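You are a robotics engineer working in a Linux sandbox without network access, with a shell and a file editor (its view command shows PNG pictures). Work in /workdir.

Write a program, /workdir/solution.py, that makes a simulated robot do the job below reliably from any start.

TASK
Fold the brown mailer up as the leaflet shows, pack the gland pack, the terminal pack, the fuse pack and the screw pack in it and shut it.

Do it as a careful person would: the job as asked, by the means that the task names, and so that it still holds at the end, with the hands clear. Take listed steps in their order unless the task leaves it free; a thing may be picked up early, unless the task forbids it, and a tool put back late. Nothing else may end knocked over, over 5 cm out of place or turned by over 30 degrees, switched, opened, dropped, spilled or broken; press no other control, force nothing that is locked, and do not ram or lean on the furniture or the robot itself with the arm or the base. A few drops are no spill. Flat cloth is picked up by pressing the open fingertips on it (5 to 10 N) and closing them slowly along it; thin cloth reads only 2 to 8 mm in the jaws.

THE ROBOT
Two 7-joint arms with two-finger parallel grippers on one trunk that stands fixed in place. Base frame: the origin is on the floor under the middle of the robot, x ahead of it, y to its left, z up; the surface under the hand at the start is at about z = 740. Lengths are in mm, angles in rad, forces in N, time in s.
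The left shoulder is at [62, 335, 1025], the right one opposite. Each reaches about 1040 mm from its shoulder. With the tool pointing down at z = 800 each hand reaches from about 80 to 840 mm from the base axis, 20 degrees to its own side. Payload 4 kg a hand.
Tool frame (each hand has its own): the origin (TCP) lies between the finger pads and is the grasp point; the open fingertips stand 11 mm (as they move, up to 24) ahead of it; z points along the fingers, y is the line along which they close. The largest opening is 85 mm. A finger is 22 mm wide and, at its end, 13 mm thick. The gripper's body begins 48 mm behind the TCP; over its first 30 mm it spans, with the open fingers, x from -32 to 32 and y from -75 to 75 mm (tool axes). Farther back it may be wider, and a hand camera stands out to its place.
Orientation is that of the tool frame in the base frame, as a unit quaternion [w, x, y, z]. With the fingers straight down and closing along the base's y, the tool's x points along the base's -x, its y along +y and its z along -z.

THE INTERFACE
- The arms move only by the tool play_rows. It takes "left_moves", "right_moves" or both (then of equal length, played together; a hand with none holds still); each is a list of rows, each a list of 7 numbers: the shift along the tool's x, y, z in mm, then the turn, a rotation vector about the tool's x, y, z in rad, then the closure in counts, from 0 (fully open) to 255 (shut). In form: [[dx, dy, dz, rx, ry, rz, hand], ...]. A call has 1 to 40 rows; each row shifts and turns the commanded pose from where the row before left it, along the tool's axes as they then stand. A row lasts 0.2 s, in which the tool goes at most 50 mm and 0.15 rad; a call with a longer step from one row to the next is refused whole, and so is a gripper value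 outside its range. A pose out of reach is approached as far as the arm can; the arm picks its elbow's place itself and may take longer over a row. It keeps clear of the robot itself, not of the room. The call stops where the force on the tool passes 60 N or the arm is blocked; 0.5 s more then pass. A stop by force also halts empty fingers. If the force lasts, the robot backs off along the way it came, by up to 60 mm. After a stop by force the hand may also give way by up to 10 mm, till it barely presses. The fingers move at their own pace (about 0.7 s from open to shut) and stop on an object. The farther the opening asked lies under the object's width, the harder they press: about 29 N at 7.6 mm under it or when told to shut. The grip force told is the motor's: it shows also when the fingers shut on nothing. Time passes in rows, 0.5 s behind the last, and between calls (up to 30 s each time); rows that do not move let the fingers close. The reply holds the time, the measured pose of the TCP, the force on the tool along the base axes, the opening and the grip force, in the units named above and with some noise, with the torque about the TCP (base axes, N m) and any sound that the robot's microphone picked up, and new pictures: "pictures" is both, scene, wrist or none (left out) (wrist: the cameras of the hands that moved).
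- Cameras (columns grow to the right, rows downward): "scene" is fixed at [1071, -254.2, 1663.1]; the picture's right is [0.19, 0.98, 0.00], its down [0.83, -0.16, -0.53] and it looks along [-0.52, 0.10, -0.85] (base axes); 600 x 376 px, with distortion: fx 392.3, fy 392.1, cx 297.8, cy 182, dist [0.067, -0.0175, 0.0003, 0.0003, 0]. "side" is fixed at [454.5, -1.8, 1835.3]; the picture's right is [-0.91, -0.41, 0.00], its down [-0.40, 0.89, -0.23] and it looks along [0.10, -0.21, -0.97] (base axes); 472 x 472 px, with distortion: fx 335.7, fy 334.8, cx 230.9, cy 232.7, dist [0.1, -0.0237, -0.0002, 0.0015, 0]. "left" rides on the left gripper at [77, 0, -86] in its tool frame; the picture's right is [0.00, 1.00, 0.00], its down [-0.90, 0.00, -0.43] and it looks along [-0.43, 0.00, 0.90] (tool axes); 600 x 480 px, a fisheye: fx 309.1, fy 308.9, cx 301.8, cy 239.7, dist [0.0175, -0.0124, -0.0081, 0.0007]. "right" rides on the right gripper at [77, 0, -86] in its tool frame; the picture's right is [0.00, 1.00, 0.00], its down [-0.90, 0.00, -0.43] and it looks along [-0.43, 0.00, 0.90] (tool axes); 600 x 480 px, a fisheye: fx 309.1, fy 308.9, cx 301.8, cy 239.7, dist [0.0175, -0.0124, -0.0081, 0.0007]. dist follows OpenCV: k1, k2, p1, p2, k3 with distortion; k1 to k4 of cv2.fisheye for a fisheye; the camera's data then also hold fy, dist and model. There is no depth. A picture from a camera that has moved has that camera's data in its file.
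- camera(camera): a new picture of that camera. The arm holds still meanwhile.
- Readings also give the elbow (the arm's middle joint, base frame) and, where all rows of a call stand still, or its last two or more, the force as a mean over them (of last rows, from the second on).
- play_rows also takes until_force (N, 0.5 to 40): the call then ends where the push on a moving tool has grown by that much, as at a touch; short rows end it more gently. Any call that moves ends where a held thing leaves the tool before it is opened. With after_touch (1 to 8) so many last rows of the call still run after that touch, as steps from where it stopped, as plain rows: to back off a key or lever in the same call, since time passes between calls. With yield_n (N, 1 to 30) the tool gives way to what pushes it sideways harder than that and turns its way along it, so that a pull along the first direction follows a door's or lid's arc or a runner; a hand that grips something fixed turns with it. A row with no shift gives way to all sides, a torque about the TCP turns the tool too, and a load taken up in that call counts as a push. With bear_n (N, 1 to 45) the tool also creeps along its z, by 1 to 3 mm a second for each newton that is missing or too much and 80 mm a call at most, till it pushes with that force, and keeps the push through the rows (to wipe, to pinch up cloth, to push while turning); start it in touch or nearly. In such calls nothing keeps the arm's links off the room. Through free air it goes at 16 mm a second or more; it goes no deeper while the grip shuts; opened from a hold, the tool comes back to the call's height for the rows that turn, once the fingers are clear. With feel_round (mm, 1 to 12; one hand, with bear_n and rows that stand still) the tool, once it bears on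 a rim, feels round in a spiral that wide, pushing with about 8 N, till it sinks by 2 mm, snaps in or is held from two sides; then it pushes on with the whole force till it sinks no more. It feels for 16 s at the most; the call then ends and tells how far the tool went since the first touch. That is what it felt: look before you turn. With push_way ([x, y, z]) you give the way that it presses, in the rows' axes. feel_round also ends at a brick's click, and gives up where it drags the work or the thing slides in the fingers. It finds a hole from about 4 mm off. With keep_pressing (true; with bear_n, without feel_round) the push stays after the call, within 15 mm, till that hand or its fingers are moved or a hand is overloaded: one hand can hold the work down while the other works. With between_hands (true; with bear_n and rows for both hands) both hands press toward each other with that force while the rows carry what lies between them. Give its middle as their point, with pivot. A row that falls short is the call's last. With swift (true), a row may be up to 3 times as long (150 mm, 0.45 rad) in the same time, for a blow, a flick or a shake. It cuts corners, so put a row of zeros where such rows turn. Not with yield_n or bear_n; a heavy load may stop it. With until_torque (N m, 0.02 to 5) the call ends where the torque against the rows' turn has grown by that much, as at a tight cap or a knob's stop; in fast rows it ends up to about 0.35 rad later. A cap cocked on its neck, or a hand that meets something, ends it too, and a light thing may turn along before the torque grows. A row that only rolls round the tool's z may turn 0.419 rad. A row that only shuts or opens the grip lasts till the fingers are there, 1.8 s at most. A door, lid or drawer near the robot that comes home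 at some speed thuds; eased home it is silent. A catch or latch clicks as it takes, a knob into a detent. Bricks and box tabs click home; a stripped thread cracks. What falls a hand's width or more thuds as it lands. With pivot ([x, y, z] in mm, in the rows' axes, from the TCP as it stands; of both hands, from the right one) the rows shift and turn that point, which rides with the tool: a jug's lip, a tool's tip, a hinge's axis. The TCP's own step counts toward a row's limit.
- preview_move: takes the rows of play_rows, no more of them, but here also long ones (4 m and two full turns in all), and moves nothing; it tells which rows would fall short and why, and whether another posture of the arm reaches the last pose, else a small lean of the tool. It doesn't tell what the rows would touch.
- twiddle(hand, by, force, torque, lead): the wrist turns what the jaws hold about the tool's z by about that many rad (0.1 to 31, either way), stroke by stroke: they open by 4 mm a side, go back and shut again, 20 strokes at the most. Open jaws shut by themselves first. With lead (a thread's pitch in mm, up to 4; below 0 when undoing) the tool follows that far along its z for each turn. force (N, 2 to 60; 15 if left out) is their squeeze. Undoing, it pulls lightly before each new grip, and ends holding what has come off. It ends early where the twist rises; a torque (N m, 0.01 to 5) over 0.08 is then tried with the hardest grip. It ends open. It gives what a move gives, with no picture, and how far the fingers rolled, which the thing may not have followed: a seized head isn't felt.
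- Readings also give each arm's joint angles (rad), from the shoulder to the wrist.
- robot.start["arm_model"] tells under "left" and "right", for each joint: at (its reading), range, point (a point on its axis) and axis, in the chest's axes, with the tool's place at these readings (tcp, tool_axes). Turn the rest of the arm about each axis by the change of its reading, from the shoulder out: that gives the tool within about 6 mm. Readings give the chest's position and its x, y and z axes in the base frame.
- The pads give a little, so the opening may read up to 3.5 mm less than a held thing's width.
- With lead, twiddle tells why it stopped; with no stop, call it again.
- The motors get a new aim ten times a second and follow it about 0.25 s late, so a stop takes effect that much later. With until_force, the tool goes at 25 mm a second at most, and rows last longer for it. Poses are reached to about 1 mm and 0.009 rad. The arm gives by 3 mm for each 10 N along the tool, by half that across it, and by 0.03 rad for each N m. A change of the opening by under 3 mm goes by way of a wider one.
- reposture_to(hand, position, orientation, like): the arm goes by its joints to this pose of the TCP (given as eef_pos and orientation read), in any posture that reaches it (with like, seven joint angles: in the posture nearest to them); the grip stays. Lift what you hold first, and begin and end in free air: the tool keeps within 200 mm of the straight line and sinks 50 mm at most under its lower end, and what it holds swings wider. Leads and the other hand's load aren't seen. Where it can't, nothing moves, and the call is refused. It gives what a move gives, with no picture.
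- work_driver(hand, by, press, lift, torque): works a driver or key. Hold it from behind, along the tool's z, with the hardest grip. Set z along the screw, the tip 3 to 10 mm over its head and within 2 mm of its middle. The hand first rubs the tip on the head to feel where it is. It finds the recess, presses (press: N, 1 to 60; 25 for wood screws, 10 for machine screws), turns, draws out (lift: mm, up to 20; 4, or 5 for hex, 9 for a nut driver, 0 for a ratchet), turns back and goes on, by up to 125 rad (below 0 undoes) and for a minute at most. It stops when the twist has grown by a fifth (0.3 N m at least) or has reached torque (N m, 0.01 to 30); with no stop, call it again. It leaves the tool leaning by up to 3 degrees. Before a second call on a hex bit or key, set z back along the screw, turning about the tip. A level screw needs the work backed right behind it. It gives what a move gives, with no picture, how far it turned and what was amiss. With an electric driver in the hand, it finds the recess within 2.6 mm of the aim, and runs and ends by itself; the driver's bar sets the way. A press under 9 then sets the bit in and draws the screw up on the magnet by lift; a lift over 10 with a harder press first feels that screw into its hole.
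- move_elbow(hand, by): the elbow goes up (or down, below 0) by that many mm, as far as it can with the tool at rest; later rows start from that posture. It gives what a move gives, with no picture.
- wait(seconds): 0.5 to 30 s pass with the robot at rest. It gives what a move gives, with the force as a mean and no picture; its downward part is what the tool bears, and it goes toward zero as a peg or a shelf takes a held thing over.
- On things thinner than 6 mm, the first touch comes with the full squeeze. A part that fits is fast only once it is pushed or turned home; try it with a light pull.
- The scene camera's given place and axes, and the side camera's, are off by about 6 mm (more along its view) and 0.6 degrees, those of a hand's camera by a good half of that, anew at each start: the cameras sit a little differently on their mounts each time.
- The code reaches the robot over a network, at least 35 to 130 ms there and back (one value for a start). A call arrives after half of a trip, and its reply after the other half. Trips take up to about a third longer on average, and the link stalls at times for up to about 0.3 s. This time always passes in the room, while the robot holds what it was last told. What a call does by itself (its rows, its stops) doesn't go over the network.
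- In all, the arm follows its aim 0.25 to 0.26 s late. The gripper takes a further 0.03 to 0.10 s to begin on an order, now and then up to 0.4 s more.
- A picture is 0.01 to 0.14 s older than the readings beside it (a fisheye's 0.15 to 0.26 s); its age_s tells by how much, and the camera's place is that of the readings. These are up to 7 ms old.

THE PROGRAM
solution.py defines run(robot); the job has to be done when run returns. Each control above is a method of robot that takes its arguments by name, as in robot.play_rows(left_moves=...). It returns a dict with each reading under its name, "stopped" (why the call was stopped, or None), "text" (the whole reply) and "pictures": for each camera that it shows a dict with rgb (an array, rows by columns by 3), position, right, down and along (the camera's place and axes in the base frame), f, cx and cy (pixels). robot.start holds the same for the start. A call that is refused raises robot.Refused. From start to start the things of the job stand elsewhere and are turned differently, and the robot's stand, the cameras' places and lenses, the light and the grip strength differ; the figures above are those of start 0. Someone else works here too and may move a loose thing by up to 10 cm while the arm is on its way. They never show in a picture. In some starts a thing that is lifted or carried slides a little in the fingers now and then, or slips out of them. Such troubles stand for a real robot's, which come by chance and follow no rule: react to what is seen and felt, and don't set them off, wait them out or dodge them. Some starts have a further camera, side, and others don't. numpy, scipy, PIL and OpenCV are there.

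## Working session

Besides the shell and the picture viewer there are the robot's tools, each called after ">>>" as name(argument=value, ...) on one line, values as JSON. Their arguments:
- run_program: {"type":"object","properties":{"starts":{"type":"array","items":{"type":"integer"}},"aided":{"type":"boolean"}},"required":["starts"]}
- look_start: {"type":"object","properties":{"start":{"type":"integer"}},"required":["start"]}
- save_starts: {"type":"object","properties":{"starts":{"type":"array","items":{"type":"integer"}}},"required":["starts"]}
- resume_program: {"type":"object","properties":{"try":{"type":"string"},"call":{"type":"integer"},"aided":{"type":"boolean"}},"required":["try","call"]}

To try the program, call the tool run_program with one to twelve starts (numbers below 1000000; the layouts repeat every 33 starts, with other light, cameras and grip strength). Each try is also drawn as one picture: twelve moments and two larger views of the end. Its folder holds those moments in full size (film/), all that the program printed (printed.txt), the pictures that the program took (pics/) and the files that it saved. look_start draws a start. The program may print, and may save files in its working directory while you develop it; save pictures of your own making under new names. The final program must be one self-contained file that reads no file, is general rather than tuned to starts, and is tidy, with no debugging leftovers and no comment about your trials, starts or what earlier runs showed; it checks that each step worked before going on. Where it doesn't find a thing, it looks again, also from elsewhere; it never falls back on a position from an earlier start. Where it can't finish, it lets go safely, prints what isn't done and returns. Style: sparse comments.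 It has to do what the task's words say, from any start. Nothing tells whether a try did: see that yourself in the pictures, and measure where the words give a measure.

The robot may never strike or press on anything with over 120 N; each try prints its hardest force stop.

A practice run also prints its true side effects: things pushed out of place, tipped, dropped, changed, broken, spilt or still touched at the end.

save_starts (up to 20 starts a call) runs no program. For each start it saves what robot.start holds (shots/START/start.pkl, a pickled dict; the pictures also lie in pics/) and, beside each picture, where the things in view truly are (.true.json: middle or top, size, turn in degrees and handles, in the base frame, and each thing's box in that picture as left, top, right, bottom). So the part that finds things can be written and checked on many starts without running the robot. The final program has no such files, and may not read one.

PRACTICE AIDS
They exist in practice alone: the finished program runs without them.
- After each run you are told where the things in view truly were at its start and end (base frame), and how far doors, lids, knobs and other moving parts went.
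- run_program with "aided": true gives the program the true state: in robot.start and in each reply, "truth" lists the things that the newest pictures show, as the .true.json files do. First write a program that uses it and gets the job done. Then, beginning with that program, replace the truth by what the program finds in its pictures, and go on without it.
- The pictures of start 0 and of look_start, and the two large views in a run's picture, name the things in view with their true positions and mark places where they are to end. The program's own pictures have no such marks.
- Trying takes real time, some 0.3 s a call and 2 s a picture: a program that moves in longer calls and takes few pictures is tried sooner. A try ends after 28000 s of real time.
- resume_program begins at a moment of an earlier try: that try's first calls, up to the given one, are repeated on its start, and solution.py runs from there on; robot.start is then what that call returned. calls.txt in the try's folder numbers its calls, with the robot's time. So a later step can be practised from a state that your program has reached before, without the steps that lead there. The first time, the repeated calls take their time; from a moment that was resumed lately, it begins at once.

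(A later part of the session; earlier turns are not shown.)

```bash
cd /workdir && cat src/a_core.py src/b_see.py
```

```text
import re
from contextlib import suppress
from itertools import product

import cv2
import numpy as np
from scipy.spatial import cKDTree
from scipy.spatial.distance import cdist
from scipy.spatial.transform import Rotation

HANDS, SIDES = ("left", "right"), (1, -1)
TABLE = 740.0
OPEN, SHUT = 0, 255


class Trouble(Exception):
    """A step went wrong, and may be tried again."""


class Lost(Exception):
    """The mailer is in no state to go on with."""


def cs(deg):
    return np.cos(np.radians(deg)), np.sin(np.radians(deg))


def wrap(deg, period=360):
    return (deg + period / 2) % period - period / 2


def rot(axis, deg):
    return Rotation.from_rotvec(np.array(axis, float) * np.radians(deg)).as_matrix()


def rz(deg):
    return rot([0, 0, 1], deg)


def tool(az, lean=0, toward=0):
    """Fingers down with the camera at azimuth az, then the body leaned toward an azimuth."""
    c, s = cs(toward)
    return rot([-s, c, 0], lean) @ rz(az) @ np.diag([1.0, -1, -1])


class Arms:
    """Moves the hands through poses in the base frame and keeps track of what they were told."""

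    def __init__(self, robot):
        self.robot, self.last = robot, robot.start
        self.model = robot.start.get("arm_model")
        self.aim = {h: self.pose(h) for h in HANDS}
        self.grip, self.clicks = {h: OPEN for h in HANDS}, 0

    def pose(self, hand):
        w, x, y, z = self.last[hand + "_orientation"]
        return np.array(self.last[hand + "_eef_pos"], float), Rotation.from_quat([x, y, z, w]).as_matrix()

    def force(self, hand):
        return np.array(self.last.get(hand + "_mean force", self.last[hand + "_contact_force"]), float)

    def opening(self, hand):
        return self.last[hand + "_opening"]

    def move(self, paths, step=45, turn=0.145, hold=0, carrying=False, **options):
        """paths: for each hand a list of (position, rotation[, grip]); the hands keep in step."""
        now = {h: (*self.aim[h], self.grip[h]) for h in paths}
        plan = []
        for i in range(max(map(len, paths.values()))):
            legs, count = {}, 1
            for h, path in paths.items():
                p, R, *grip = path[min(i, len(path) - 1)]
                shift, spin = p - now[h][0], Rotation.from_matrix(now[h][1].T @ R).as_rotvec()
                legs[h] = shift, spin, int(grip[0]) if grip else now[h][2]
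                count = max(count, np.linalg.norm(shift) / step, np.linalg.norm(spin) / turn)
            count = int(np.ceil(count))
            for _ in range(count):
                now = {h: (now[h][0] + shift / count, now[h][1] @ Rotation.from_rotvec(spin / count).as_matrix(), grip)
                       for h, (shift, spin, grip) in legs.items()}
                plan.append(now)
        plan += [now] * hold
        while plan:
            part, plan = plan[:40], plan[40:]
            self.last = self.robot.play_rows(**{h + "_moves": self.rows(h, part) for h in paths}, **options)
            self.clicks += self.last["text"].count("click")
            stopped, meant = self.last["stopped"], dict(self.aim)
            done = min(len(part), int(re.search(r"row (\d+)|$", stopped).group(1) or 1)) if stopped else len(part)
            for h, (p, R, grip) in part[done - 1].items():
                self.aim[h], self.grip[h] = (p, R), grip
            if stopped:
                self.aim = {h: self.pose(h) for h in HANDS}
                if carrying or "left the tool" not in stopped:
                    raise Trouble(stopped)
                rest = part[done - 1:] + plan
                return self.move({h: [row[h] for row in rest] if h in paths else [meant[h]] for h in HANDS}, 49, 0.149, **options)
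            for h in paths:
                (p, R), (want_p, want_R), load = self.pose(h), self.aim[h], np.linalg.norm(self.force(h))
                miss, twist = np.linalg.norm(p - want_p), np.degrees(Rotation.from_matrix(R.T @ want_R).magnitude())
                if miss > 15 + 0.9 * load or twist > 4 + 0.3 * load:
                    self.aim.update({h: self.pose(h) for h in paths})
                    raise Trouble(f"the {h} hand fell short by {miss:.0f} mm and {twist:.0f} degrees")
                if load < 1.5 and not plan:
                    self.aim[h] = p, R

    def rows(self, hand, plan):
        rows, (p, R) = [], self.aim[hand]
        for next_p, next_R, grip in (row[hand] for row in plan):
            rows.append([*map(float, R.T @ (next_p - p)), *map(float, Rotation.from_matrix(R.T @ next_R).as_rotvec()), grip])
            p, R = next_p, next_R
        return rows

    def go(self, hand, *path, **options):
        self.move({hand: list(path)}, **options)

    def bear(self, hand, force, way, rows, **options):
        """Lets the hand creep along a way till it pushes with a force."""
        R = self.aim[hand][1]
        self.last = self.robot.play_rows(**{hand + "_moves": [[0] * 6 + [self.grip[hand]]] * rows}, bear_n=force,
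                                         push_way=(R.T @ way / np.linalg.norm(way)).tolist(), **options)
        if self.last["stopped"]:
            self.aim = {h: self.pose(h) for h in HANDS}
            raise Trouble(self.last["stopped"])
        self.aim[hand] = self.pose(hand)[0] - self.give(hand, self.force(hand), R), R

    def wait(self, seconds):
        self.last = self.robot.wait(seconds=seconds)

    def raise_elbows(self):
        for h in HANDS:
            self.last = self.robot.move_elbow(hand=h, by=200)

    def unflip(self, hand):
        """Brings an arm that is bent over backward at the shoulder or the wrist into its usual posture."""
        if min(self.last[hand + "_joint angles"][1::4]) < 0 and self.pose(hand)[0][2] > 930:
            with suppress(self.robot.Refused):
                self.last = self.robot.reposture_to(hand=hand, position=self.last[hand + "_eef_pos"], orientation=self.last[hand + "_orientation"],
                                                    like=[0, 0.5, 0, 1.5, 0, 1.2, -0.5])
                self.aim[hand] = self.pose(hand)

    def give(self, hand, force, R):
        """How far the hand yields to a force on it."""
        m = self.model[hand]
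        frame, origin, points, axes = np.eye(3), np.zeros(3), [], []
        turns = np.array(self.last[hand + "_joint angles"]) - m["at"]
        for point, axis, q in zip(np.array(m["point"]), np.array(m["axis"]), turns):
            points.append(frame @ point + origin)
            axes.append(frame @ axis)
            step = Rotation.from_rotvec(axis * q).as_matrix()
            origin, frame = origin + frame @ (point - step @ point), frame @ step
        J = np.cross(axes, frame @ m["tcp"] + origin - points)
        soft = np.array([0.67] * 4 + [2.85] * 3) * 1e-6
        return J.T @ (soft * (J @ force)) + 0.14 * force + 0.24 * R[:, 2] * (R[:, 2] @ force)


def mailer_panels():
    """name: (parent, a point of the hinge, the way from the hinge into the panel, outline), as cut from the flat sheet."""
    def mirrored(half):
        return half + [(-u, v) for u, v in half[::-1]]

    panels = {"base": (None, (0, 0), (0, 1), mirrored([(103.2, -64), (103.2, 64)])),
              "front": ("base", (0, -64), (0, -1), mirrored([(3, -116.5), (9, -120.5), (11, -127), (100, -127), (100, -64)])),
              "back": ("base", (0, 64), (0, 1), mirrored([(100, 64), (100, 126.8)])),
              "lid": ("back", (0, 126.8), (0, 1), mirrored([(94, 126.8), (94, 251.5)])),
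              "tuck": ("lid", (0, 251.5), (0, 1), mirrored([(88, 251.5), (88, 288), (85.5, 298), (78.5, 305.5), (69, 308.5)]))}
    ear = [(100, 66.5), (159, 66.5), (159.4, 109), (133, 123), (100, 125)]
    for s in SIDES:
        for name, parent, hinge, outline in (
                ("front ear", "front", 100, [(u, -v) for u, v in ear]),
                ("back ear", "back", 100, ear),
                ("wing", "lid", 92, [(92, 130), (108, 134.5), (118.5, 141.5), (128.5, 153), (139.3, 169.3), (146.5, 185), (146.5, 226.8), (92, 245)]),
                ("outer", "base", 103.2, [(103.2, -65), (166.3, -65), (166.3, 65), (103.2, 65)]),
                ("top", ("outer", s), 166.3, [(166.3, -62), (173.2, -62), (173.2, 62), (166.3, 62)]),
                ("inner", ("top", s), 173.2, [(173.2, -61), (233.7, -58.5), (233.7, -45), (237, -43), (237, -25), (233.7, -23),
                                              (233.7, 23), (237, 25), (237, 43), (233.7, 45), (233.7, 58.5), (173.2, 61)])):
            panels[name, s] = parent, (s * hinge, 0), (s, 0), [(s * u, v) for u, v in outline]
    return panels


def along(outline, spacing):
    """Points along an outline, and its direction at each."""
    points, ways = [], []
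    for a, b in zip(np.array(outline, float), np.roll(outline, -1, 0)):
        count = int(np.ceil(np.linalg.norm(b - a) / spacing))
        points += [a + (b - a) * (i + 0.5) / count for i in range(count)]
        ways += [(b - a) / np.linalg.norm(b - a)] * count
    return np.c_[points, np.full(len(points), 1.5)], np.c_[ways, np.zeros(len(ways))]


def within(outline, spacing=9, margin=4.5):
    """Points over a panel, clear of its rim."""
    shape = np.float32(outline)
    us, vs = (np.arange(low + 5, high, spacing) for low, high in zip(shape.min(0), shape.max(0)))
    return np.array([(u, v, 1.5) for u in us for v in vs if cv2.pointPolygonTest(shape, (float(u), float(v)), True) > margin]).reshape(-1, 3)


PANELS = mailer_panels()
PACKS = {"terminal pack": (68, 40, 20), "gland pack": (70, 44, 22), "fuse pack": (56, 36, 18), "screw pack": (50, 34, 18)}
CORNERS = np.array([(x, y, z) for x in (-0.5, 0.5) for y in (-0.5, 0.5) for z in (0, 1)])
HINGES = list(PANELS)[1:]
RIMS = {name: along(panel[3], 6) for name, panel in PANELS.items()}
FACES = {name: within(panel[3]) for name, panel in PANELS.items()}


def frames(place, folds):
    """For each panel, the turn and shift from the flat sheet to the base frame; place is (x, y, yaw)."""
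    found = {"base": (rz(place[2]), np.array([place[0], place[1], TABLE]))}
    for name in HINGES:
        parent, point, (du, dv), _ = PANELS[name]
        (R, p), turn, point = found[parent], rot([dv, -du, 0], folds.get(name, 0)), np.array([*point, 1.5])
        found[name] = R @ turn, p + R @ (point - turn @ point)
    return found


def spread(place, folds, points, names=PANELS):
    return np.vstack([points[name] @ R.T + p for name, (R, p) in frames(place, folds).items() if name in names])


class View:
    """A picture, with its colours told relative to the table's."""

    def __init__(self, camera, shot, eyes):
        self.camera, self.shot, self.eyes = camera, shot, eyes
        self.axes = np.array([shot["right"], shot["down"], shot["along"]])
        rgb = cv2.GaussianBlur(shot["rgb"].astype(np.float32), (0, 0), 0.7) + 4
        if camera not in eyes.table:
            seen = self.sample(rgb, plane(np.arange(420, 760, 8), np.arange(-550, 550, 8), 0)).reshape(-1, 3)
            seen = seen[seen.mean(1) > 55]
            warm = seen[:, 0] / seen[:, 2]
            eyes.table[camera] = np.median(seen[(warm > np.percentile(warm, 8)) & (warm < np.percentile(warm, 40))], 0)
        red, green, blue = cv2.split(np.log(rgb / eyes.table[camera]))
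        self.tan = np.exp(red) - np.exp(blue)
        self.warm, self.green, self.light = red - blue, green - (red + blue) / 2, (red + green + blue) / 3
        self.card = (self.warm > 0.38) & (self.warm < 0.85) & (abs(self.green - 0.02) < 0.1) & (self.light > -1.3) & (self.light < 0.35)
        self.bare = (abs(self.warm) < 0.09) & (abs(self.green) < 0.05) & (self.light > -0.55) & (self.light < 0.35)
        self.paper = (self.light > 0) & (abs(self.warm - 0.2) < 0.17) & (abs(self.green) < 0.06)
        self.behind = (self.warm < 0.3) & (self.light > -0.7)

    def coloured(self, pack):
        warm, green, light = self.warm, self.green, self.light
        return {"terminal pack": (green > 0.07) & (warm < 0.3) & (light > -1.6),
                "gland pack": (warm + 2 * green < -0.17) & (warm < 0) & (light > -1.6),
                "fuse pack": ((warm > 0.85) | (warm / 2 - green > 0.34) | (warm > 0.25) & (light > 0.33)) & (warm > 0.25) & (light > -1),
                "screw pack": (abs(warm - 0.14) < 0.11) & (abs(green) < 0.05) & (light > 0.2)}[pack]

    def project(self, points, mount=None):
        mount = self.eyes.mounts[self.camera] if mount is None else mount
        shot, k = self.shot, self.shot["dist"]
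        x, y, z = np.moveaxis(((points - shot["position"]) @ self.axes.T - mount[:3]) @ rot(mount[3:], 1), -1, 0)
        if shot["model"] == "fisheye":
            r = np.hypot(x, y) + 1e-9
            angle = np.minimum(np.arctan2(r, z), 1.3)
            scale = angle * np.polyval([*k[::-1], 1], angle ** 2) / r
            a, b = x * scale, y * scale
        else:
            x, y = x / np.maximum(z, 1), y / np.maximum(z, 1)
            r2 = np.minimum(x * x + y * y, 2)
            scale = np.polyval([k[4], k[1], k[0], 1], r2)
            a, b = x * scale + 2 * k[2] * x * y + k[3] * (r2 + 2 * x * x), y * scale + k[2] * (r2 + 2 * y * y) + 2 * k[3] * x * y
        return np.stack([shot["f"] * a + shot["cx"], shot["fy"] * b + shot["cy"]], -1)

    def sample(self, image, points):
        return pixels(image, self.project(points))

    def cover(self, panels):
        """How much more card than bare table the panels' outlines take in."""
        drawn = np.zeros(self.card.shape, np.uint8)
        for at in np.split(self.project(np.vstack(panels)), np.cumsum([len(panel) for panel in panels])[:-1]):
            cv2.fillPoly(drawn, [np.int32(at * 16)], 1, shift=4)
        return np.count_nonzero(drawn & self.card) - np.count_nonzero(drawn & self.bare)

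    def edges(self, place, folds, reach):
        """Where the card ends in the picture, for the points of the model's silhouette.
        Gives each point's panel and place on the sheet, the picture's normal there and the edge's offset along it."""
        drawn, found = np.zeros(self.card.shape, np.uint8), []
        seen = {name: self.project(RIMS[name][0] @ R.T + p) for name, (R, p) in frames(place, folds).items()}
        for at in seen.values():
            cv2.fillPoly(drawn, [np.int32(at * 16)], 1, shift=4)
        steps = np.arange(-reach - 3, reach + 4)
        for name, (R, p) in frames(place, folds).items():
            (points, ways), at = RIMS[name], seen[name]
            way = self.project((points + ways) @ R.T + p) - at
            size = np.linalg.norm(way, axis=1, keepdims=True)
            normal = way[:, ::-1] * (1, -1) / (size + 1e-9)
            one, other = (pixels(drawn, (at + k * normal)[:, None])[:, 0] for k in (2.5, -2.5))
            normal *= np.sign(other - one)[:, None]
            thick = np.sign(((self.project((points + (0, 0, 1)) @ R.T + p) - at) * normal).sum(1))
            points = points + np.outer(thick, (0, 0, 1.5))
            at = self.project(points @ R.T + p)
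            line = at[:, None] + steps[:, None] * normal[:, None]
            tan, card, behind, model = (pixels(image, line) for image in (self.tan, self.card, self.behind, drawn))
            drop = (tan[:, 2:-4] - tan[:, 4:-2]) * (card[:, :-6] > 0.5) * (behind[:, 6:] > 0.5) / (1 + (steps[3:-3] / reach) ** 2)
            best, rows = drop.argmax(1), np.arange(len(at))
            across = np.stack([tan[rows, best + k] for k in range(7)], 1)
            level = np.clip((across[:, 1:-1] - across[:, -1:]) / np.maximum(across[:, :1] - across[:, -1:], 1e-3), 0, 1)
            offset = steps[best + 3] + level.sum(1) - 2.5
            good = (abs(other - one) > 0.9) & (drop[rows, best] > 0.04) & (size[:, 0] > 0.15) & (model[:, reach + 6:].max(1) < 0.5)
            found.append((name, points[good], normal[good], ((at * normal).sum(1) + offset)[good]))
        return found


def pixels(image, at):
    at = np.float32(np.clip(at, -9, 9999))
    return cv2.remap(np.float32(image), at[..., 0], at[..., 1], cv2.INTER_LINEAR)


def descend(cost, x, sizes):
    least = cost(x)
    for step in np.vstack([np.diag(size) for size in sizes]):
        for other in (x + step, x - step):
            if (new := cost(other)) < least:
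                x, least = other, new
                break
    return x


def plane(xs, ys, height):
    return np.stack([*np.meshgrid(xs, ys, indexing="ij"), np.full((len(xs), len(ys)), TABLE + height)], -1)


CELL = 5
XS, YS = np.arange(100, 1100, CELL), np.arange(-900, 900, CELL)
SPOTS = plane(XS, YS, 0)[..., :2].reshape(-1, 2)


class Room:
    """The table's near edge and ends, and where the leaflet's stand begins."""

    def __init__(self, views, blank):
        clear = np.uint8(sum(view.sample(view.bare, plane(XS, YS, 0)) for view in views) > 0.7)
        first = np.argmax(clear[:, abs(YS) < 500].mean(1) > 0.25)
        self.edge, self.ends = XS[first], YS[clear[first:first + 60].mean(0) > 0.4][[0, -1]]
        for name in PANELS:
            rim = (spread(blank, {}, {name: RIMS[name][0]}, [name])[:, :2] - (XS[0], YS[0])) / CELL
            cv2.fillPoly(clear, [np.int32(rim[:, ::-1])], 1)
        taken = cv2.morphologyEx(1 - clear, cv2.MORPH_OPEN, np.ones((3, 3)))
        taken[:first + 50], taken[:, abs(YS) > 480] = 0, 0
        taken = np.pad(taken, 1)
        taken = (taken & cv2.dilate(cv2.erode(taken, np.ones((19, 19))), np.ones((37, 37))))[1:-1, 1:-1]
        taken[np.argmax(taken.any(1)) + 22:] = 0
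        if taken.any():
            cv2.fillConvexPoly(taken, cv2.convexHull(cv2.findNonZero(taken)), 1)
        self.front = np.where(taken.any(0), XS[taken.argmax(0)], XS[-1])
        self.stand = self.front.min()

    def overlap(self, points):
        """How far each point lies beyond the stand's foot."""
        return points[:, 0] - np.interp(points[:, 1], YS, self.front)

    def open(self, margin):
        """Which of the spots lie on the table, that far from its edges and from the stand."""
        x, y = SPOTS.T
        return (x > self.edge + margin) & (y > self.ends[0] + margin) & (y < self.ends[1] - margin) & np.all(
            [self.overlap(SPOTS + (0, aside)) < -margin for aside in (-margin, 0, margin)], 0)


class Eyes:
    """Finds things in the pictures, and learns how each camera really sits on its mount."""

    def __init__(self, robot):
        self.robot, self.table = robot, {}
        self.mounts = {camera: np.zeros(6) for camera in ("scene", "side", *HANDS)}
        self.first = [View(camera, shot, self) for camera, shot in robot.start["pictures"].items()]
        self.fixed = [view.camera for view in self.first if view.camera not in HANDS]

    def look(self, *cameras):
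        return [View(camera, self.robot.camera(camera=camera)["pictures"][camera], self) for camera in cameras]

    def find_blank(self, views):
        """The place of the flat sheet, roughly, from a search over the whole table."""
        cell, half = 6, 55
        xs, ys = np.arange(-100, 1250, cell), np.arange(-900, 900, cell)
        votes = np.clip(sum(view.sample(np.float32(view.card) - view.bare, plane(xs, ys, 3)) for view in views), -2, 2)
        best = -np.inf, None
        for yaw in range(0, 360, 4):
            shape = np.zeros((2 * half + 1,) * 2, np.float32)
            for *_, outline in PANELS.values():
                cv2.fillPoly(shape, [np.int32((outline @ rz(yaw)[:2, :2].T / cell + half)[:, ::-1] * 16)], 1, shift=4)
            fit = cv2.matchTemplate(votes, 2 * shape - cv2.dilate(shape, np.ones((7, 7))), cv2.TM_CCORR)
            i, j = np.unravel_index(fit.argmax(), fit.shape)
            best = max(best, (fit[i, j], (xs[i + half], ys[j + half], yaw)), key=lambda pair: pair[0])
        return np.array(best[1], float)

    def find_leaflet(self, views, near):
        """The middle of the leaflet's foot, and the way that it is turned."""
        across, up = (part.ravel() for part in np.meshgrid(np.arange(-266.0, 267, 4), np.arange(-42.0, 130, 4)))
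        points = np.c_[np.where(up > 0, up * cs(55)[0], up), across, np.maximum(up, 0) * cs(55)[1]].reshape(-1, 134, 3)
        face = ((up > 0) & (abs(across) < 210)).reshape(-1, 134)
        masks = [(view, np.float32(view.paper & ~view.bare), np.float32(view.bare)) for view in views if view.camera in HANDS]

        def cost(place):
            at = points @ rz(place[2]).T + (*place[:2], TABLE)
            return sum((view.sample(paper, at) * (1 - 2 * face) + view.sample(bare, at) * face).sum() for view, paper, bare in masks)

        sizes = np.outer((40, 40, 20, 20, 10, 10, 5, 5, 2.5, 2.5, 1), (0.6, 1.5, 0.2))
        return min((descend(cost, np.array(place, float), sizes) for place in near), key=cost)

    def spot_pack(self, views, pack, allowed):
        """Where the views agree on a small patch of the pack's colour, and in about how many it shows."""
        radius = CELL * np.hypot(*np.mgrid[-12:13, -12:13])
        middle, ring = (np.float32(part) / part.sum() for part in (radius < 22, (radius > 48) & (radius < 60)))
        points, score = plane(XS, YS, PACKS[pack][2] - 3), 0
        for view in views:
            colour, bare, card = (view.sample(image, points) for image in (view.coloured(pack), view.bare, view.card))
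            around = np.maximum(cv2.filter2D(bare + card - 2 * colour, -1, ring), 0)
            score = score + cv2.filter2D(colour, -1, middle) * around ** 2 - 0.5 * cv2.filter2D(bare * (1 - colour), -1, middle)
        score = score.ravel() * allowed
        return SPOTS[score.argmax()], score.max()

    def fit_pack(self, view, pack, near, size):
        """Fits the pack's outline to one close view. Gives its place and the share of its area that disagrees."""
        middle = np.int32(view.project(np.array([*near, TABLE + 10])))
        window = np.s_[max(middle[1] - 110, 0):middle[1] + 110, max(middle[0] - 110, 0):middle[0] + 110]
        seen = np.float32(view.coloured(pack) | ~(view.bare | view.card))[window]

        def outline(place):
            corners = view.project(CORNERS * size @ rz(place[2]).T + (*place[:2], TABLE)) - (window[1].start, window[0].start)
            hull = cv2.convexHull(np.int32(corners * 16))
            return cv2.fillConvexPoly(np.zeros(seen.shape, np.uint8), hull, 255, cv2.LINE_AA, 4) / 255

        def misfit(place):
            drawn = outline(place)
            rim = cv2.dilate(drawn, np.ones((9, 9))) - drawn
            return ((drawn * (1 - seen)).sum() + (rim * seen).sum()) / (drawn.sum() + 1)

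        sizes = np.outer((6, 6, 3, 3, 1.5, 1.5, 0.7, 0.7, 0.3), (1, 1, 2))
        place = min((descend(misfit, np.r_[near, yaw], sizes) for yaw in range(0, 180, 30)), key=misfit)
        return place, misfit(place)

    def match(self, views, place, folds, hinges):
        """Finds the mailer's place and some of its folds roughly, by the area that it takes up."""
        expected = np.r_[place, [folds.get(name, 0) for name in hinges]]

        def cost(x):
            panels = [RIMS[name][0][::2] @ R.T + p for name, (R, p) in frames(x[:3], {**folds, **dict(zip(hinges, x[3:]))}).items()]
            return 4 * abs(x - expected).sum() - sum(view.cover(panels) for view in views)

        x = min((np.r_[place, expected[3:] * share] for share in (1, 0.55, 0)), key=cost)
        x = descend(cost, x, np.outer((90, 45, 45, 20, 20, 10, 10, 5, 5, 2.5), [0.5, 0.5, 0.2] + [1] * len(hinges)))
        return x[:3], {**folds, **dict(zip(hinges, x[3:]))}

    def fit(self, views, place, folds, doubt, calibrate=False, reaches=(16, 10, 6, 4, 3)):
        """Fits the mailer to its edges in the views. doubt: for some hinges, how far off their folds may be.
        Gives the place, the folds and the number of edge points that agree."""
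        cameras = sorted({view.camera for view in views}) if calibrate else []
        start = np.r_[place, [folds.get(name, 0) for name in doubt], np.zeros(6 * len(cameras))]
        loose = np.r_[30, 30, 10, list(doubt.values()), [k * (1 if camera in HANDS else 2) for camera in cameras for k in (3, 3, 3, 0.3, 0.3, 0.3)]]

        def unpack(x):
            return x[:3], {**folds, **dict(zip(doubt, x[3:]))}, {**self.mounts, **dict(zip(cameras, x[3 + len(doubt):].reshape(-1, 6)))}

        def misses(x):
            place, folds, mounts = unpack(x)
            at = frames(place, folds)
            return np.concatenate([(view.project(np.vstack([points @ at[name][0].T + at[name][1] for name, points, *_ in edges]), mounts[view.camera])
                                    * np.vstack([edge[2] for edge in edges])).sum(1) - np.concatenate([edge[3] for edge in edges])
                                   for view, edges in zip(views, found)])

        x = start
        for reach in reaches:
            found = [view.edges(*unpack(x)[:2], reach if view.camera in HANDS else max(3, reach // 2)) for view in views]
            miss = misses(x)
            slope = np.array([(misses(x + step) - miss) / 0.01 for step in 0.01 * np.eye(len(x))]).T
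            step = np.zeros(len(x))
            for _ in range(6):
                weight = 0.25 / (1 + ((miss + slope @ step) / (reach / 4)) ** 2) ** 2
                normal = slope.T @ (weight[:, None] * slope) + np.diag(loose ** -2.0)
                step = -np.linalg.solve(normal, slope.T @ (weight * miss) + (x - start) / loose ** 2)
            x = x + step
            self.mounts = unpack(x)[2]
        self.debug = found, misses(x), np.sqrt(np.diag(np.linalg.inv(normal)))
        return *unpack(x)[:2], np.count_nonzero(abs(misses(x)) < 1.5)
```

```bash
cd /workdir && cat src/c_fold.py src/d_pack.py
```

```text
HAND = {1: "left", -1: "right"}
FRONT, BACK, OUT, IN = -90, 90, 0, 180
TIP, OPEN_TIP = 24.0, 11.0
SWING = 40


def counts(width):
    return round(255 * (1 - width / 85))


def tip(width):
    return TIP - (TIP - OPEN_TIP) * (width / 85) ** 2.3


class Folder:
    """Works on the mailer in its own frame: u along its length, v toward the lid, z up from the table.
    Side +1 is the left hand's; places and azimuths are written for it and mirrored for side -1."""

    def __init__(self, arms):
        self.arms = arms
        self.centre, self.yaw = np.array([510.0, 0, TABLE]), 90.0

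    def pose(self, side, point, az=FRONT, lean=0, toward=OUT, of=(0, 0, TIP), push=None):
        """The pose that has the tool's point `of` at `point` while it pushes with a force."""
        Q, mirror = rz(self.yaw), np.array([side, 1.0, 1])
        if side < 0:
            az, toward = 180 - az, 180 - toward
        R = Q @ tool(az, lean, toward)
        p = self.centre + Q @ (mirror * point) - R @ (np.array([1.0, side, 1]) * of)
        if push is not None:
            p = p + self.arms.give(HAND[side], Q @ (mirror * push), R)
        return p, R

    def felt(self, side):
        return np.array([side, 1.0, 1]) * (rz(self.yaw).T @ self.arms.force(HAND[side]))

    def where(self, side, of=(0, 0, TIP)):
        p, R = self.arms.pose(HAND[side])
        return np.array([side, 1.0, 1]) * (rz(self.yaw).T @ (p + R @ (np.array([1.0, side, 1]) * of) - self.centre))

    def go(self, side, *path, **options):
        self.arms.move({HAND[side]: list(path)}, **options)

    def pinch(self, poses):
        self.arms.move({HAND[s]: [pose + (SHUT,)] for s, pose in poses.items()}, hold=4)
        if not all(1.4 < self.arms.opening(HAND[s]) < 5.5 for s in poses):
            raise Trouble("the fingers missed the card")

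    def press(self, side, u, v, force, **how):
        self.go(side, self.pose(side, (u, v, 8), **how))
        self.go(side, self.pose(side, (u, v, 3), push=(0, 0, -force), **how), step=8, hold=2)

    def unpress(self, side, u, v, height, **how):
        self.go(side, self.pose(side, (u, v, 5), **how), self.pose(side, (u, v, height), **how))

    def front_wall(self, top):
        s, toe, u = 1, (-11, 0, TIP), 28
        hold = dict(lean=28, of=(0, 6.3, TIP))

        def edge(a, u, drop, force=0, lean=0):
            c, n = cs(a)
            return self.pose(s, (u, -64 - 63.2 * c - 1.5 * n, 1.5 + 63.2 * n - 1.5 * c - drop), lean=lean, of=toe,
                             push=(0, force * c, force * (0.25 * c - n) * (a > 0)))

        def face(a, u, lean):
            c, n = cs(a)
            return self.pose(s, (u, -64 - 48 * c - 1.5 * n, 1.5 + 48 * n - 1.5 * c), lean=lean, of=toe)

        self.arms.move({HAND[-s]: [self.pose(-s, (25, 32, 40), **hold) + (SHUT,)],
                        HAND[s]: [self.pose(s, (u, -135, 40), of=toe) + (SHUT,)]})
        self.press(-s, 25, 32, 35, **hold)
        self.go(s, self.pose(s, (u, -132, 6), of=toe), self.pose(s, (u, -131, -1), of=toe), step=20)
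        self.go(s, edge(0, u, 1.5, 14), step=4); self.show("push")
        self.go(s, *[edge(a, u, 1.5, 14) for a in (3, 6, 9, 13, 17, 21, 25, 29)]); self.show("lift1")
        self.go(s, edge(27, u, 1.5, 2), self.pose(s, (u, -133, 24), of=toe), self.pose(s, (u, -131, 0), of=toe), step=20); self.show("rel")
        self.go(s, edge(0, u, 1.5, 12), step=4)
        self.go(s, *[edge(a, u, d, f) for a, d, f in ((9, 7, 12), (15, 7, 12), (21, 7, 12), (28, 7, 12), (35, 7, 12), (42, 7, 11), (48, 10, 7), (55, 12, 4))]); self.show("lift2")
        self.go(s, edge(62, 40, 12, 3), edge(70, 55, 12, 3), edge(80, 70, 12, 3), face(90, 75, 0), *[face(a, 75, min(12, (a - 90) / 3)) for a in range(100, top + 1, 10)], hold=2); self.show("top")
        self.arms.wait(5)
        self.go(s, *[face(a, 75, 12) for a in range(top - 15, 60, -15)], self.pose(s, (75, -110, 90), lean=12, of=toe)); self.show("away")
        self.unpress(-s, 25, 32, 110, **hold)

    def hold_flap(self, side):
        how = dict(az=OUT, lean=20, of=(11, 0, OPEN_TIP))
        self.go(side, self.pose(side, (215, 0, 100), **how) + (OPEN,))
        self.press(side, 215, 0, 32, **how)

    def free_flap(self, side):
        self.unpress(side, 215, 0, 100, az=OUT, lean=20, of=(11, 0, OPEN_TIP))

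    def back_wall(self, top):
        s, toe, u = 1, (11, 0, TIP), -40

        def edge(a, force, back=0, up=0):
            """The finger's side takes the tuck flap's edge, which overhangs the table, 20 mm from its tip."""
            c, n = cs(a)
            return self.pose(s, (u, 64 + 244 * c + 1.5 * n + back, 244 * n + up), lean=np.interp(a, (15, 45), (16, 0)), toward=BACK,
                             of=(11, 0, TIP - 20), push=(0, -force * c, -force * n))

        def face(a, r=215):
            c, n = cs(a)
            return self.pose(s, (u, 64 + r * c + 1.5 * n, 1.5 + r * n - 1.5 * c), of=toe)

        self.hold_flap(-s)
        self.go(s, self.pose(s, (150, 200, 270), of=toe) + (SHUT,), edge(0, 0, 14, 120), edge(0, 0, 14, 24))
        self.go(s, edge(0, 0, 5), edge(0, 3), step=6); self.show("push")
        self.go(s, *[edge(a, 3) for a in range(3, 16, 3)]); self.show("15")
        self.go(s, *[edge(a, 3) for a in range(20, 46, 5)]); self.show("45")
        self.go(s, *[edge(a, 0) for a in range(50, 81, 6)], face(90))
        self.go(s, *[face(a) for a in range(96, 133, 6)], face(134, 170), face(131, 110), face(127, 60), face(127, 48), *[face(a, 48) for a in range(135, top + 1, 5)], hold=2); self.show("top")
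        self.arms.wait(15); self.show("dwell")
        self.go(s, face(140, 48), face(125, 48), face(124, 110), face(124, 215), *[face(a) for a in range(116, 89, -8)], edge(80, 0), edge(70, 0), self.pose(s, (210, 170, 215))); self.show("away")
        self.free_flap(-s)

    def lean_back(self, s):
        """Pushes the upright lid back, so that its wings are out of the hand's way."""
        def at(v):
            return self.pose(s, (50, v, 222), az=OUT, lean=15) + (SHUT,)

        self.go(s, at(-25))
        self.go(s, at(68), step=12, hold=3); self.show("leaning")
        self.go(s, at(0), self.pose(s, (215, 0, 180), az=OUT, lean=25)); self.show("leaned")

    def at_ear(self, s, end, a, z=None, out=0):
        """The fingertip low on an ear's outer face, with the hand leaned away from it."""
        c, n = cs(a)
        az, tilt = FRONT, 26 * np.array([n, end * c])
        z = z or np.interp(a, (10, 40), (15, 24 if end < 0 else 16))
        if end > 0:
            az = np.interp(a, (0, 80), (OUT, FRONT))
            tilt = tilt * 0.65 + [np.interp(a, (-30, 30, 120), (48, 33, 0)), np.interp(a, (20, 70, 150), (0, -12, 0))]
        else:
            tilt[1] = np.clip(tilt[1], -12, 6)
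        off = 1.5 + 10 * np.abs(cs(az + end * a)).sum()
        point = 100 + (45 + out) * c + off * n, end * (64.5 - (45 + out) * n + off * c), z
        return self.pose(s, point, az=az, lean=np.hypot(*tilt), toward=np.degrees(np.arctan2(tilt[1], tilt[0])))

    def ears(self, s, top):
        def fold(end, first):
            self.go(s, *[self.at_ear(s, end, a) for a in range(first, top + 1, 10)])
            self.arms.wait(6); self.show("ear")

        self.go(s, self.pose(s, (215, 130, 130), az=OUT, lean=35) + (SHUT,), self.pose(s, (170, 120, 40), az=OUT, lean=35))
        fold(1, -30)
        self.go(s, self.at_ear(s, 1, 145), self.at_ear(s, 1, 130), self.at_ear(s, 1, 125, out=35), self.at_ear(s, 1, 125, 85, out=35)); self.show("back ear")
        self.go(s, self.pose(s, (150, -40, 90), lean=15), self.at_ear(s, -1, -40, 80))
        fold(-1, -40)
        self.go(s, *[self.at_ear(s, -1, a) for a in range(top - 15, 70, -15)], self.at_ear(s, -1, 80, 90)); self.show("ears")

    def behind_wing(self, s, u, v, z=135):
        return self.pose(s, (u, v, z), az=OUT, lean=45) + (SHUT,)

    def prop_back(self, s):
        """Pushes the back wall upright by the lid's wing."""
        self.go(s, self.behind_wing(s, 190, 0, 120), self.behind_wing(s, 190, 145), self.behind_wing(s, 136, 145))
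        self.go(s, self.behind_wing(s, 136, 79), step=12, hold=3); self.show("nudge")
        self.go(s, self.behind_wing(s, 136, 105), self.behind_wing(s, 200, 105), step=20); self.show("nudged")

    def on_front(self, s, z=32, force=0):
        """Astride the front wall, which then leans out by three degrees."""
        return self.pose(s, (42, -62.5 - 1.5 - 0.052 * z, z), az=OUT, lean=20.2, toward=-8.5, push=(0, 0, -force))

    def hold_front(self, s):
        self.go(s, self.on_front(s, 95) + (counts(45),))
        self.go(s, self.on_front(s), step=25)
        self.pinch({s: self.on_front(s)})
        self.go(s, self.on_front(s, force=12), step=3); self.show("pinch %.1f" % self.arms.opening(HAND[s]))

    def free_front(self, s):
        self.go(s, self.on_front(s))
        self.go(s, self.on_front(s) + (counts(35),), hold=2)
        self.go(s, self.on_front(s, 95), self.pose(s, (190, -50, 130), az=OUT, lean=15))

    def drag(self, s, y):
        """Slides the mailer sideways by its front wall."""
        self.go(s, self.on_front(s, 110) + (counts(45),))
        self.go(s, self.on_front(s, 42), step=25)
        self.pinch({s: self.on_front(s, 42)})
        self.centre[1] = y
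        self.go(s, self.on_front(s, 42), step=12, hold=1); self.show("dragged")
        self.go(s, self.on_front(s, 42) + (counts(35),), hold=2)
        self.go(s, self.on_front(s, 110))

    def astride(self, s, u, z, width, lean=0, v=0, force=0):
        """The inner fingertip at u, the outer one beyond the side wall."""
        return self.pose(s, (u, v, z), lean=lean, toward=FRONT, of=(0, width / 2, tip(width)), push=(0, 0, -force)) + (counts(width),)

    def tipped(self, s, deg):
        """The hand on the front wall, with the mailer tipped about the foot of this hand's side wall."""
        (p, R), Q = self.on_front(s), rz(self.yaw)
        turn, pivot = rot(s * Q[:, 1], deg), self.centre + s * 103.2 * Q[:, 0]
        return pivot + turn @ (p - pivot), turn @ R

    def side_wall(self, s):
        gap = 54

        def under(a, back=0):
            """The fingers' side touches the flap's edge, 20 mm from their tip."""
            c, n = cs(a)
            az, width = np.interp(a, (54, 86), (OUT, FRONT)), np.interp(a, (78, 94), (0, gap))
            off = np.abs(cs(az)) @ (11, 11) + width / 2
            lean, overlap = np.interp(a, (14, 54), (45, 0)), np.interp(a, (54, 94), (20, 26))
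            p, R = self.pose(s, (104.7 + 130 * c + off * cs(lean)[0] + back, 0, 130 * n - off * cs(lean)[1]), az=az, lean=lean, of=(0, 0, tip(width) - overlap))
            return p, R, counts(width)

        def over(b):
            c, n = cs(b)
            r = np.interp(b, (10, 90), (39, 36))
            return self.astride(s, 103.2 - r * n + 7 * c, 65 + r * c + 1.5 * n, gap)

        self.go(s, self.pose(s, (290, 0, 80), az=OUT, lean=45) + (SHUT,), under(14, 22))
        self.go(-s, self.tipped(-s, 4), self.tipped(-s, 8), turn=0.04); self.show("tipped")
        self.go(s, under(14), step=20)
        self.go(-s, self.tipped(-s, 4), self.on_front(-s), self.on_front(-s, force=12), turn=0.04); self.show("under")
        self.go(s, *[under(a) for a in range(18, 55, 4)]); self.show("54")
        self.go(s, *[under(a) for a in range(58, 95, 4)]); self.show("94")
        self.go(s, *[over(b) for b in range(15, 46, 10)]); self.show("45")
        self.go(s, *[over(b) for b in range(60, 91, 15)]); self.show("90")

    def lock_side(self, s):
        self.go(s, *[self.astride(s, *at) for at in ((60, 60, 54), (64, 50, 50), (69, 40, 44), (71, 28, 39), (71, 18, 38), (71, 9, 38))], step=8, until_force=12); self.show("down")
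        self.go(s, *[self.astride(s, *at) for at in ((77, 9, 30), (83, 10, 23), (88, 11, 17), (92, 12, 12), (94, 13, 8))], hold=2); self.show("closed %.1f" % self.arms.opening(HAND[s]))
        self.go(s, self.astride(s, 95.7, 13, 9)[:2] + (SHUT,), hold=2); self.show("shut %.1f" % self.arms.opening(HAND[s]))
        if not 6 < self.arms.opening(HAND[s]) < 16:
            raise Trouble("the inner wall didn't come down")
        self.go(s, self.astride(s, 95.7, 12, 9, force=14)[:2] + (SHUT,), step=3, hold=1); self.show("push %.1f" % self.arms.opening(HAND[s]))
        self.go(s, self.astride(s, 89, 8, 22), hold=3); self.show("open")
        self.go(s, self.astride(s, 89, 85, 22))

    def seat_side(self, s, clicks):
        """Presses on the wall's top till both tabs have clicked home."""
        for v in (0, 30, -30):
            self.go(s, self.pose(s, (99, v, 100)) + (SHUT,), hold=2)
            self.go(s, self.pose(s, (99, v, 71)), step=8)
            self.go(s, self.pose(s, (99, v, 66), push=(0, 0, -32)), step=4, hold=2); self.show("pressed")
            self.go(s, self.pose(s, (99, v, 100)))
            if self.arms.clicks >= clicks + 2:
                return

    def flatten_side(self, s):
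        """Lays a side wall that has sprung half open flat again."""
        self.go(s, self.pose(s, (50, 0, 140)) + (SHUT,), self.pose(s, (50, 0, 68)))
        self.go(s, *[self.pose(s, (u, 0, z)) for u, z in ((115, 68), (160, 55), (195, 28), (212, 4))], step=15, hold=12); self.show("flat")
        self.go(s, self.pose(s, (212, 0, 110))); self.show("flattened")

    def on_wing(self, s, fold, shut, back=0, shift=(0, 0, 0), upright=0):
        """Holds a wing by its upper edge, folded by an angle, with the lid swung forward by another."""
        turn = rot([1, 0, 0], shut) @ rz(-fold)
        R = rot([1, 0, 0], -upright) @ turn @ tool(OUT)
        p = np.array([92, 66, 64.3]) + turn @ (44, 0, 78) + shift - (TIP + back) * R[:, 2]
        Q, mirror = rz(self.yaw), np.diag([s, 1.0, 1])
        return self.centre + Q @ mirror @ p, Q @ mirror @ R @ np.diag([1.0, s, 1])

    def both(self, path, **options):
        self.arms.move({HAND[s]: path(s) for s in (1, -1)}, **options)

    def wings(self):
        self.both(lambda s: [self.on_wing(s, 0, 0, 70) + (counts(45),)])
        self.both(lambda s: [self.on_wing(s, 0, 0)], step=25)
        self.pinch({s: self.on_wing(s, 0, 0) for s in SIDES}); self.show("grip")
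        self.centre[:2] = 470, 0
        self.both(lambda s: [self.on_wing(s, 0, 0)], step=12); self.show("drawn")
        self.both(lambda s: [self.on_wing(s, a, 0) for a in range(7, 96, 8)], hold=1); self.show("folded")
        self.both(lambda s: [self.on_wing(s, 95, a) for a in np.linspace(0, SWING, 9)[1:]] + [self.on_wing(s, 88, SWING)]); self.show("swung")

    def free_wing(self, s):
        self.go(s, self.on_wing(s, 88, SWING) + (counts(14),), hold=3); self.show("let go")
        self.go(s, self.on_wing(s, 88, SWING, shift=(0, -40, 6), upright=11), step=15)
        self.go(s, self.on_wing(s, 88, SWING, shift=(100, -40, 25), upright=25)); self.show("aside")

    def on_lid(self, s, shut, off=0):
        c, n = cs(shut)
        return self.pose(s, (55, 66 - 105 * n + (1.5 + off) * c, 64.3 + 105 * c + (1.5 + off) * n), lean=12, of=(11, 0, TIP)) + (SHUT,)

    def on_side(self, s, z=66, force=0):
        return self.pose(s, (99.5, 0, z), az=OUT, lean=25, of=(-11, 0, OPEN_TIP), push=(0, 0, -force)) + (OPEN,)

    def lower_lid(self, s):
        self.free_wing(s)
        self.go(s, self.pose(s, (190, 30, 185), lean=12) + (SHUT,), self.on_lid(s, SWING, 40), self.on_lid(s, SWING, 8))
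        self.go(s, self.on_lid(s, SWING, -2), step=5, hold=1); self.show("on lid")
        self.free_wing(-s)
        self.go(-s, self.pose(-s, (190, 0, 110), az=OUT, lean=25) + (OPEN,), self.on_side(-s, 85), self.on_side(-s, 70))
        self.go(-s, self.on_side(-s, force=36), step=5, hold=1); self.show("held")
        self.go(s, *[self.on_lid(s, a) for a in range(SWING + 6, 90, 6)], hold=1); self.show("down")
        self.go(s, *[self.on_lid(s, a) for a in range(82, 30, -8)], self.on_lid(s, 34, 30)); self.show("up")

    def at_tuck(self, s, v, z, push=None, lean=12):
        return self.pose(s, (-20, v, z), lean=lean, toward=FRONT, of=(-11, 0, TIP), push=push)

    def tuck(self, s):
        def face(shut, fold, force=0, r=45):
            (c, n), (c2, n2) = cs(shut), cs(shut + fold)
            off = np.interp(shut + fold, (45, 102), (11, 1.5))
            return self.at_tuck(s, 66 - 124.7 * n - r * n2 + off * c2, 64.3 + 124.7 * c + r * c2 + off * n2, (0, -force * c2, -force * n2))

        def edge(v, z, force=4.5, overlap=14, lean=12):
            return self.at_tuck(s, v - 1.5 + np.tan(np.radians(lean)) * overlap, z - overlap, (0, force, 0), lean)

        self.go(s, self.at_tuck(s, 0, 225) + (SHUT,), face(40, 0))
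        self.go(s, *[face(a, 0) for a in range(45, 88, 7)]); self.show("down")
        self.go(s, *[face(87, a, 4) for a in (12, 24, 34, 42, 50)], step=8); self.show("50")
        self.go(s, face(87, 50, 3, 57), edge(-97, 29, 3, 6), edge(-97, 29), step=6); self.show("edge")
        self.go(s, edge(-90, 42), edge(-82, 62), edge(-77, 88), step=7); self.show("up")
        self.go(s, edge(-55, 88, lean=17), edge(-28, 86, 3.5, lean=22), step=7); self.show("over")
        self.arms.wait(3); self.show("dwell")
        self.go(s, edge(-38, 91, 2, lean=17), edge(-55, 92, 1, lean=13), edge(-75, 92, 0, lean=10), edge(-100, 97, 0, lean=5), step=9); self.show("free")

    def tuck_in(self, s):
        def at(v, z, lean=25, force=0):
            return self.pose(s, (-20, v, z), az=OUT, lean=lean, toward=FRONT, of=(0, 25, tip(50)), push=(0, force, 0)) + (counts(50),)

        self.go(s, self.at_tuck(s, -100, 150, lean=0), self.at_tuck(s, -45, 180, lean=0), at(-66, 172, 0), at(-68, 145, 17))
        self.go(s, at(-62, 122), step=14); self.show("near")
        self.go(s, at(-43, 102, force=2), step=6); self.show("face")
        self.go(s, at(-47, 88, force=2), at(-51, 74, force=2), step=5); self.show("in")
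        self.go(s, at(-54, 71, 8, 2), turn=0.06, hold=1); self.show("deep")
        self.go(s, at(-66, 72, 8), at(-66, 130, 0), step=12); self.show("off")

    def press_lid(self, s):
        def at(v, z, force=0):
            return self.pose(s, (-10, v, z), az=OUT, push=(0, 0, -force)) + (SHUT,)

        self.go(s, at(-40, 130), hold=2)
        self.go(s, at(-42, 92), at(-44, 70), step=9); self.show("near")
        self.go(s, at(-44, 66.5, 2), step=4, hold=4); self.show("pressed")
        self.go(s, at(-44, 70), at(-44, 130)); self.show("off")
        self.go(-s, self.on_side(-s), self.on_side(-s, 110)); self.show("end")


SHOULDER = {"left": (62, 335, 1025), "right": (62, -335, 1025)}
BITE = 11


def reaching(hand, point, az, ahead):
    """The fingertips on a point and pointing down, or leaned toward the shoulder where it is far."""
    back = SHOULDER[hand] - np.add(point, (0, 0, 310))
    lean = max(0, np.linalg.norm(back) - 695) / 5.2
    R = tool(az, lean, np.degrees(np.arctan2(back[1], back[0])))
    return np.add(point, (0, 0, 10 * cs(lean)[1])) - ahead * R[:, 2], R


def feel_height(arms, hand, x, y, yaw, lowest):
    def at(height):
        return reaching(hand, (x, y, TABLE + height), wrap(yaw + 90, 180), TIP) + (SHUT,)

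    arms.go(hand, at(85), hold=2)
    with suppress(Trouble):
        arms.go(hand, at(lowest), step=5, until_force=4)
    p, R = arms.pose(hand)
    arms.go(hand, at(100))
    return (p + TIP * R[:, 2])[2] - TABLE


def tip_over(arms, hand, x, y, facing, size):
    """Takes a standing pack by its ends and tips it backward, so that the side that faces this way comes up."""
    (width, thickness, height), way, az = size, rz(facing)[:, 0], wrap(facing, 180)
    foot, axis = (x, y, TABLE) - way * thickness / 2, -rz(facing)[:, 1]
    R = rot(axis, -25) @ tool(az, np.interp(np.hypot(*(SHOULDER[hand][:2] - foot[:2])), (300, 640), (-12, 25)), az + 180)

    def at(deg=0, back=0):
        turn = rot(axis, deg)
        return foot + (0, 0, deg / 25) + turn @ (way * thickness / 2 + (0, 0, height - 15) - (tip(width) + back) * R[:, 2]), turn @ R

    arms.go(hand, at(0, 70) + (OPEN,))
    arms.go(hand, at(), step=10, until_force=9)
    arms.go(hand, at() + (SHUT,), hold=3)
    arms.go(hand, *[at(deg) for deg in range(10, 51, 10)])
    arms.go(hand, at(50) + (OPEN,), hold=4)
    arms.go(hand, at(50, 80))


class Grip:
    """A way to hold a pack: by its ends or across, and how far off its middle."""

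    def __init__(self, hand, pack, across=False, off=0):
        self.hand, self.pack, self.across, self.off = hand, pack, across, off
        self.width, self.height = PACKS[pack][across], PACKS[pack][2]

    def azimuth(self, yaw):
        return wrap(yaw + (0 if self.across else 90), 180)

    def at(self, x, y, az, lift=0):
        """The pose that has the pack's underside that high over the table."""
        return reaching(self.hand, (x, y, TABLE + self.height - BITE + lift) + rz(az)[:, 0] * self.off, az, tip(self.width))

    def check(self, arms):
        if not self.width - 6 < arms.opening(self.hand) < self.width + 2.5:
            raise Trouble(f"the {self.pack} isn't held as it should be")

    def pick(self, arms, x, y, yaw, lift):
        hand, az = self.hand, self.azimuth(yaw)
        arms.go(hand, self.at(x, y, az, 55) + (counts(min(85, self.width + 30)),), turn=0.149)
        arms.go(hand, self.at(x, y, az, 22))
        arms.go(hand, self.at(x, y, az), step=8, until_force=9)
        arms.go(hand, self.at(x, y, az) + (SHUT,), hold=3)
        self.check(arms)
        arms.go(hand, self.at(x, y, az, lift), carrying=True)

    def put(self, arms, x, y):
        arms.go(self.hand, self.at(x, y, 0, 35), self.at(x, y, 0, 12), carrying=True)
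        self.check(arms)
        arms.go(self.hand, self.at(x, y, 0), step=6, hold=1, carrying=True)
        arms.go(self.hand, self.at(x, y, 0) + (counts(self.width + 12),), hold=3)
        arms.go(self.hand, self.at(x, y, 0, 100))

    def stow(self, folder, side, u, v):
        """Sets the pack in the mailer, tipped so that the hand clears the side wall."""
        arms, Q = folder.arms, rz(folder.yaw)
        foot = folder.centre + Q @ (side * (u - self.width / 2), v, 0)
        turn = rot(-side * Q[:, 1], np.degrees((18.5 + BITE - self.height) / (self.width + 32)))
        p, R = self.at(*(folder.centre + Q @ (side * u, v, 0))[:2], folder.yaw + FRONT)

        def at(out, forward, lift):
            return foot + turn @ (p - foot) + Q @ (side * out, -forward, lift), turn @ R

        arms.go(self.hand, at(150, 25 + v, 80), at(40, 25 + v, 80), at(0, 0, 70), carrying=True)
        self.check(arms)
        arms.go(self.hand, at(0, 0, 50), carrying=True)
        arms.go(self.hand, at(0, 0, 3), step=5, hold=1, carrying=True, until_force=12); folder.show("set")
        arms.go(self.hand, at(0, 0, 3) + (counts(self.width + 5),), hold=3)
        arms.go(self.hand, at(0, 0, 70), at(60, 40 + v, 90), at(190, 50 + v, 100))
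```

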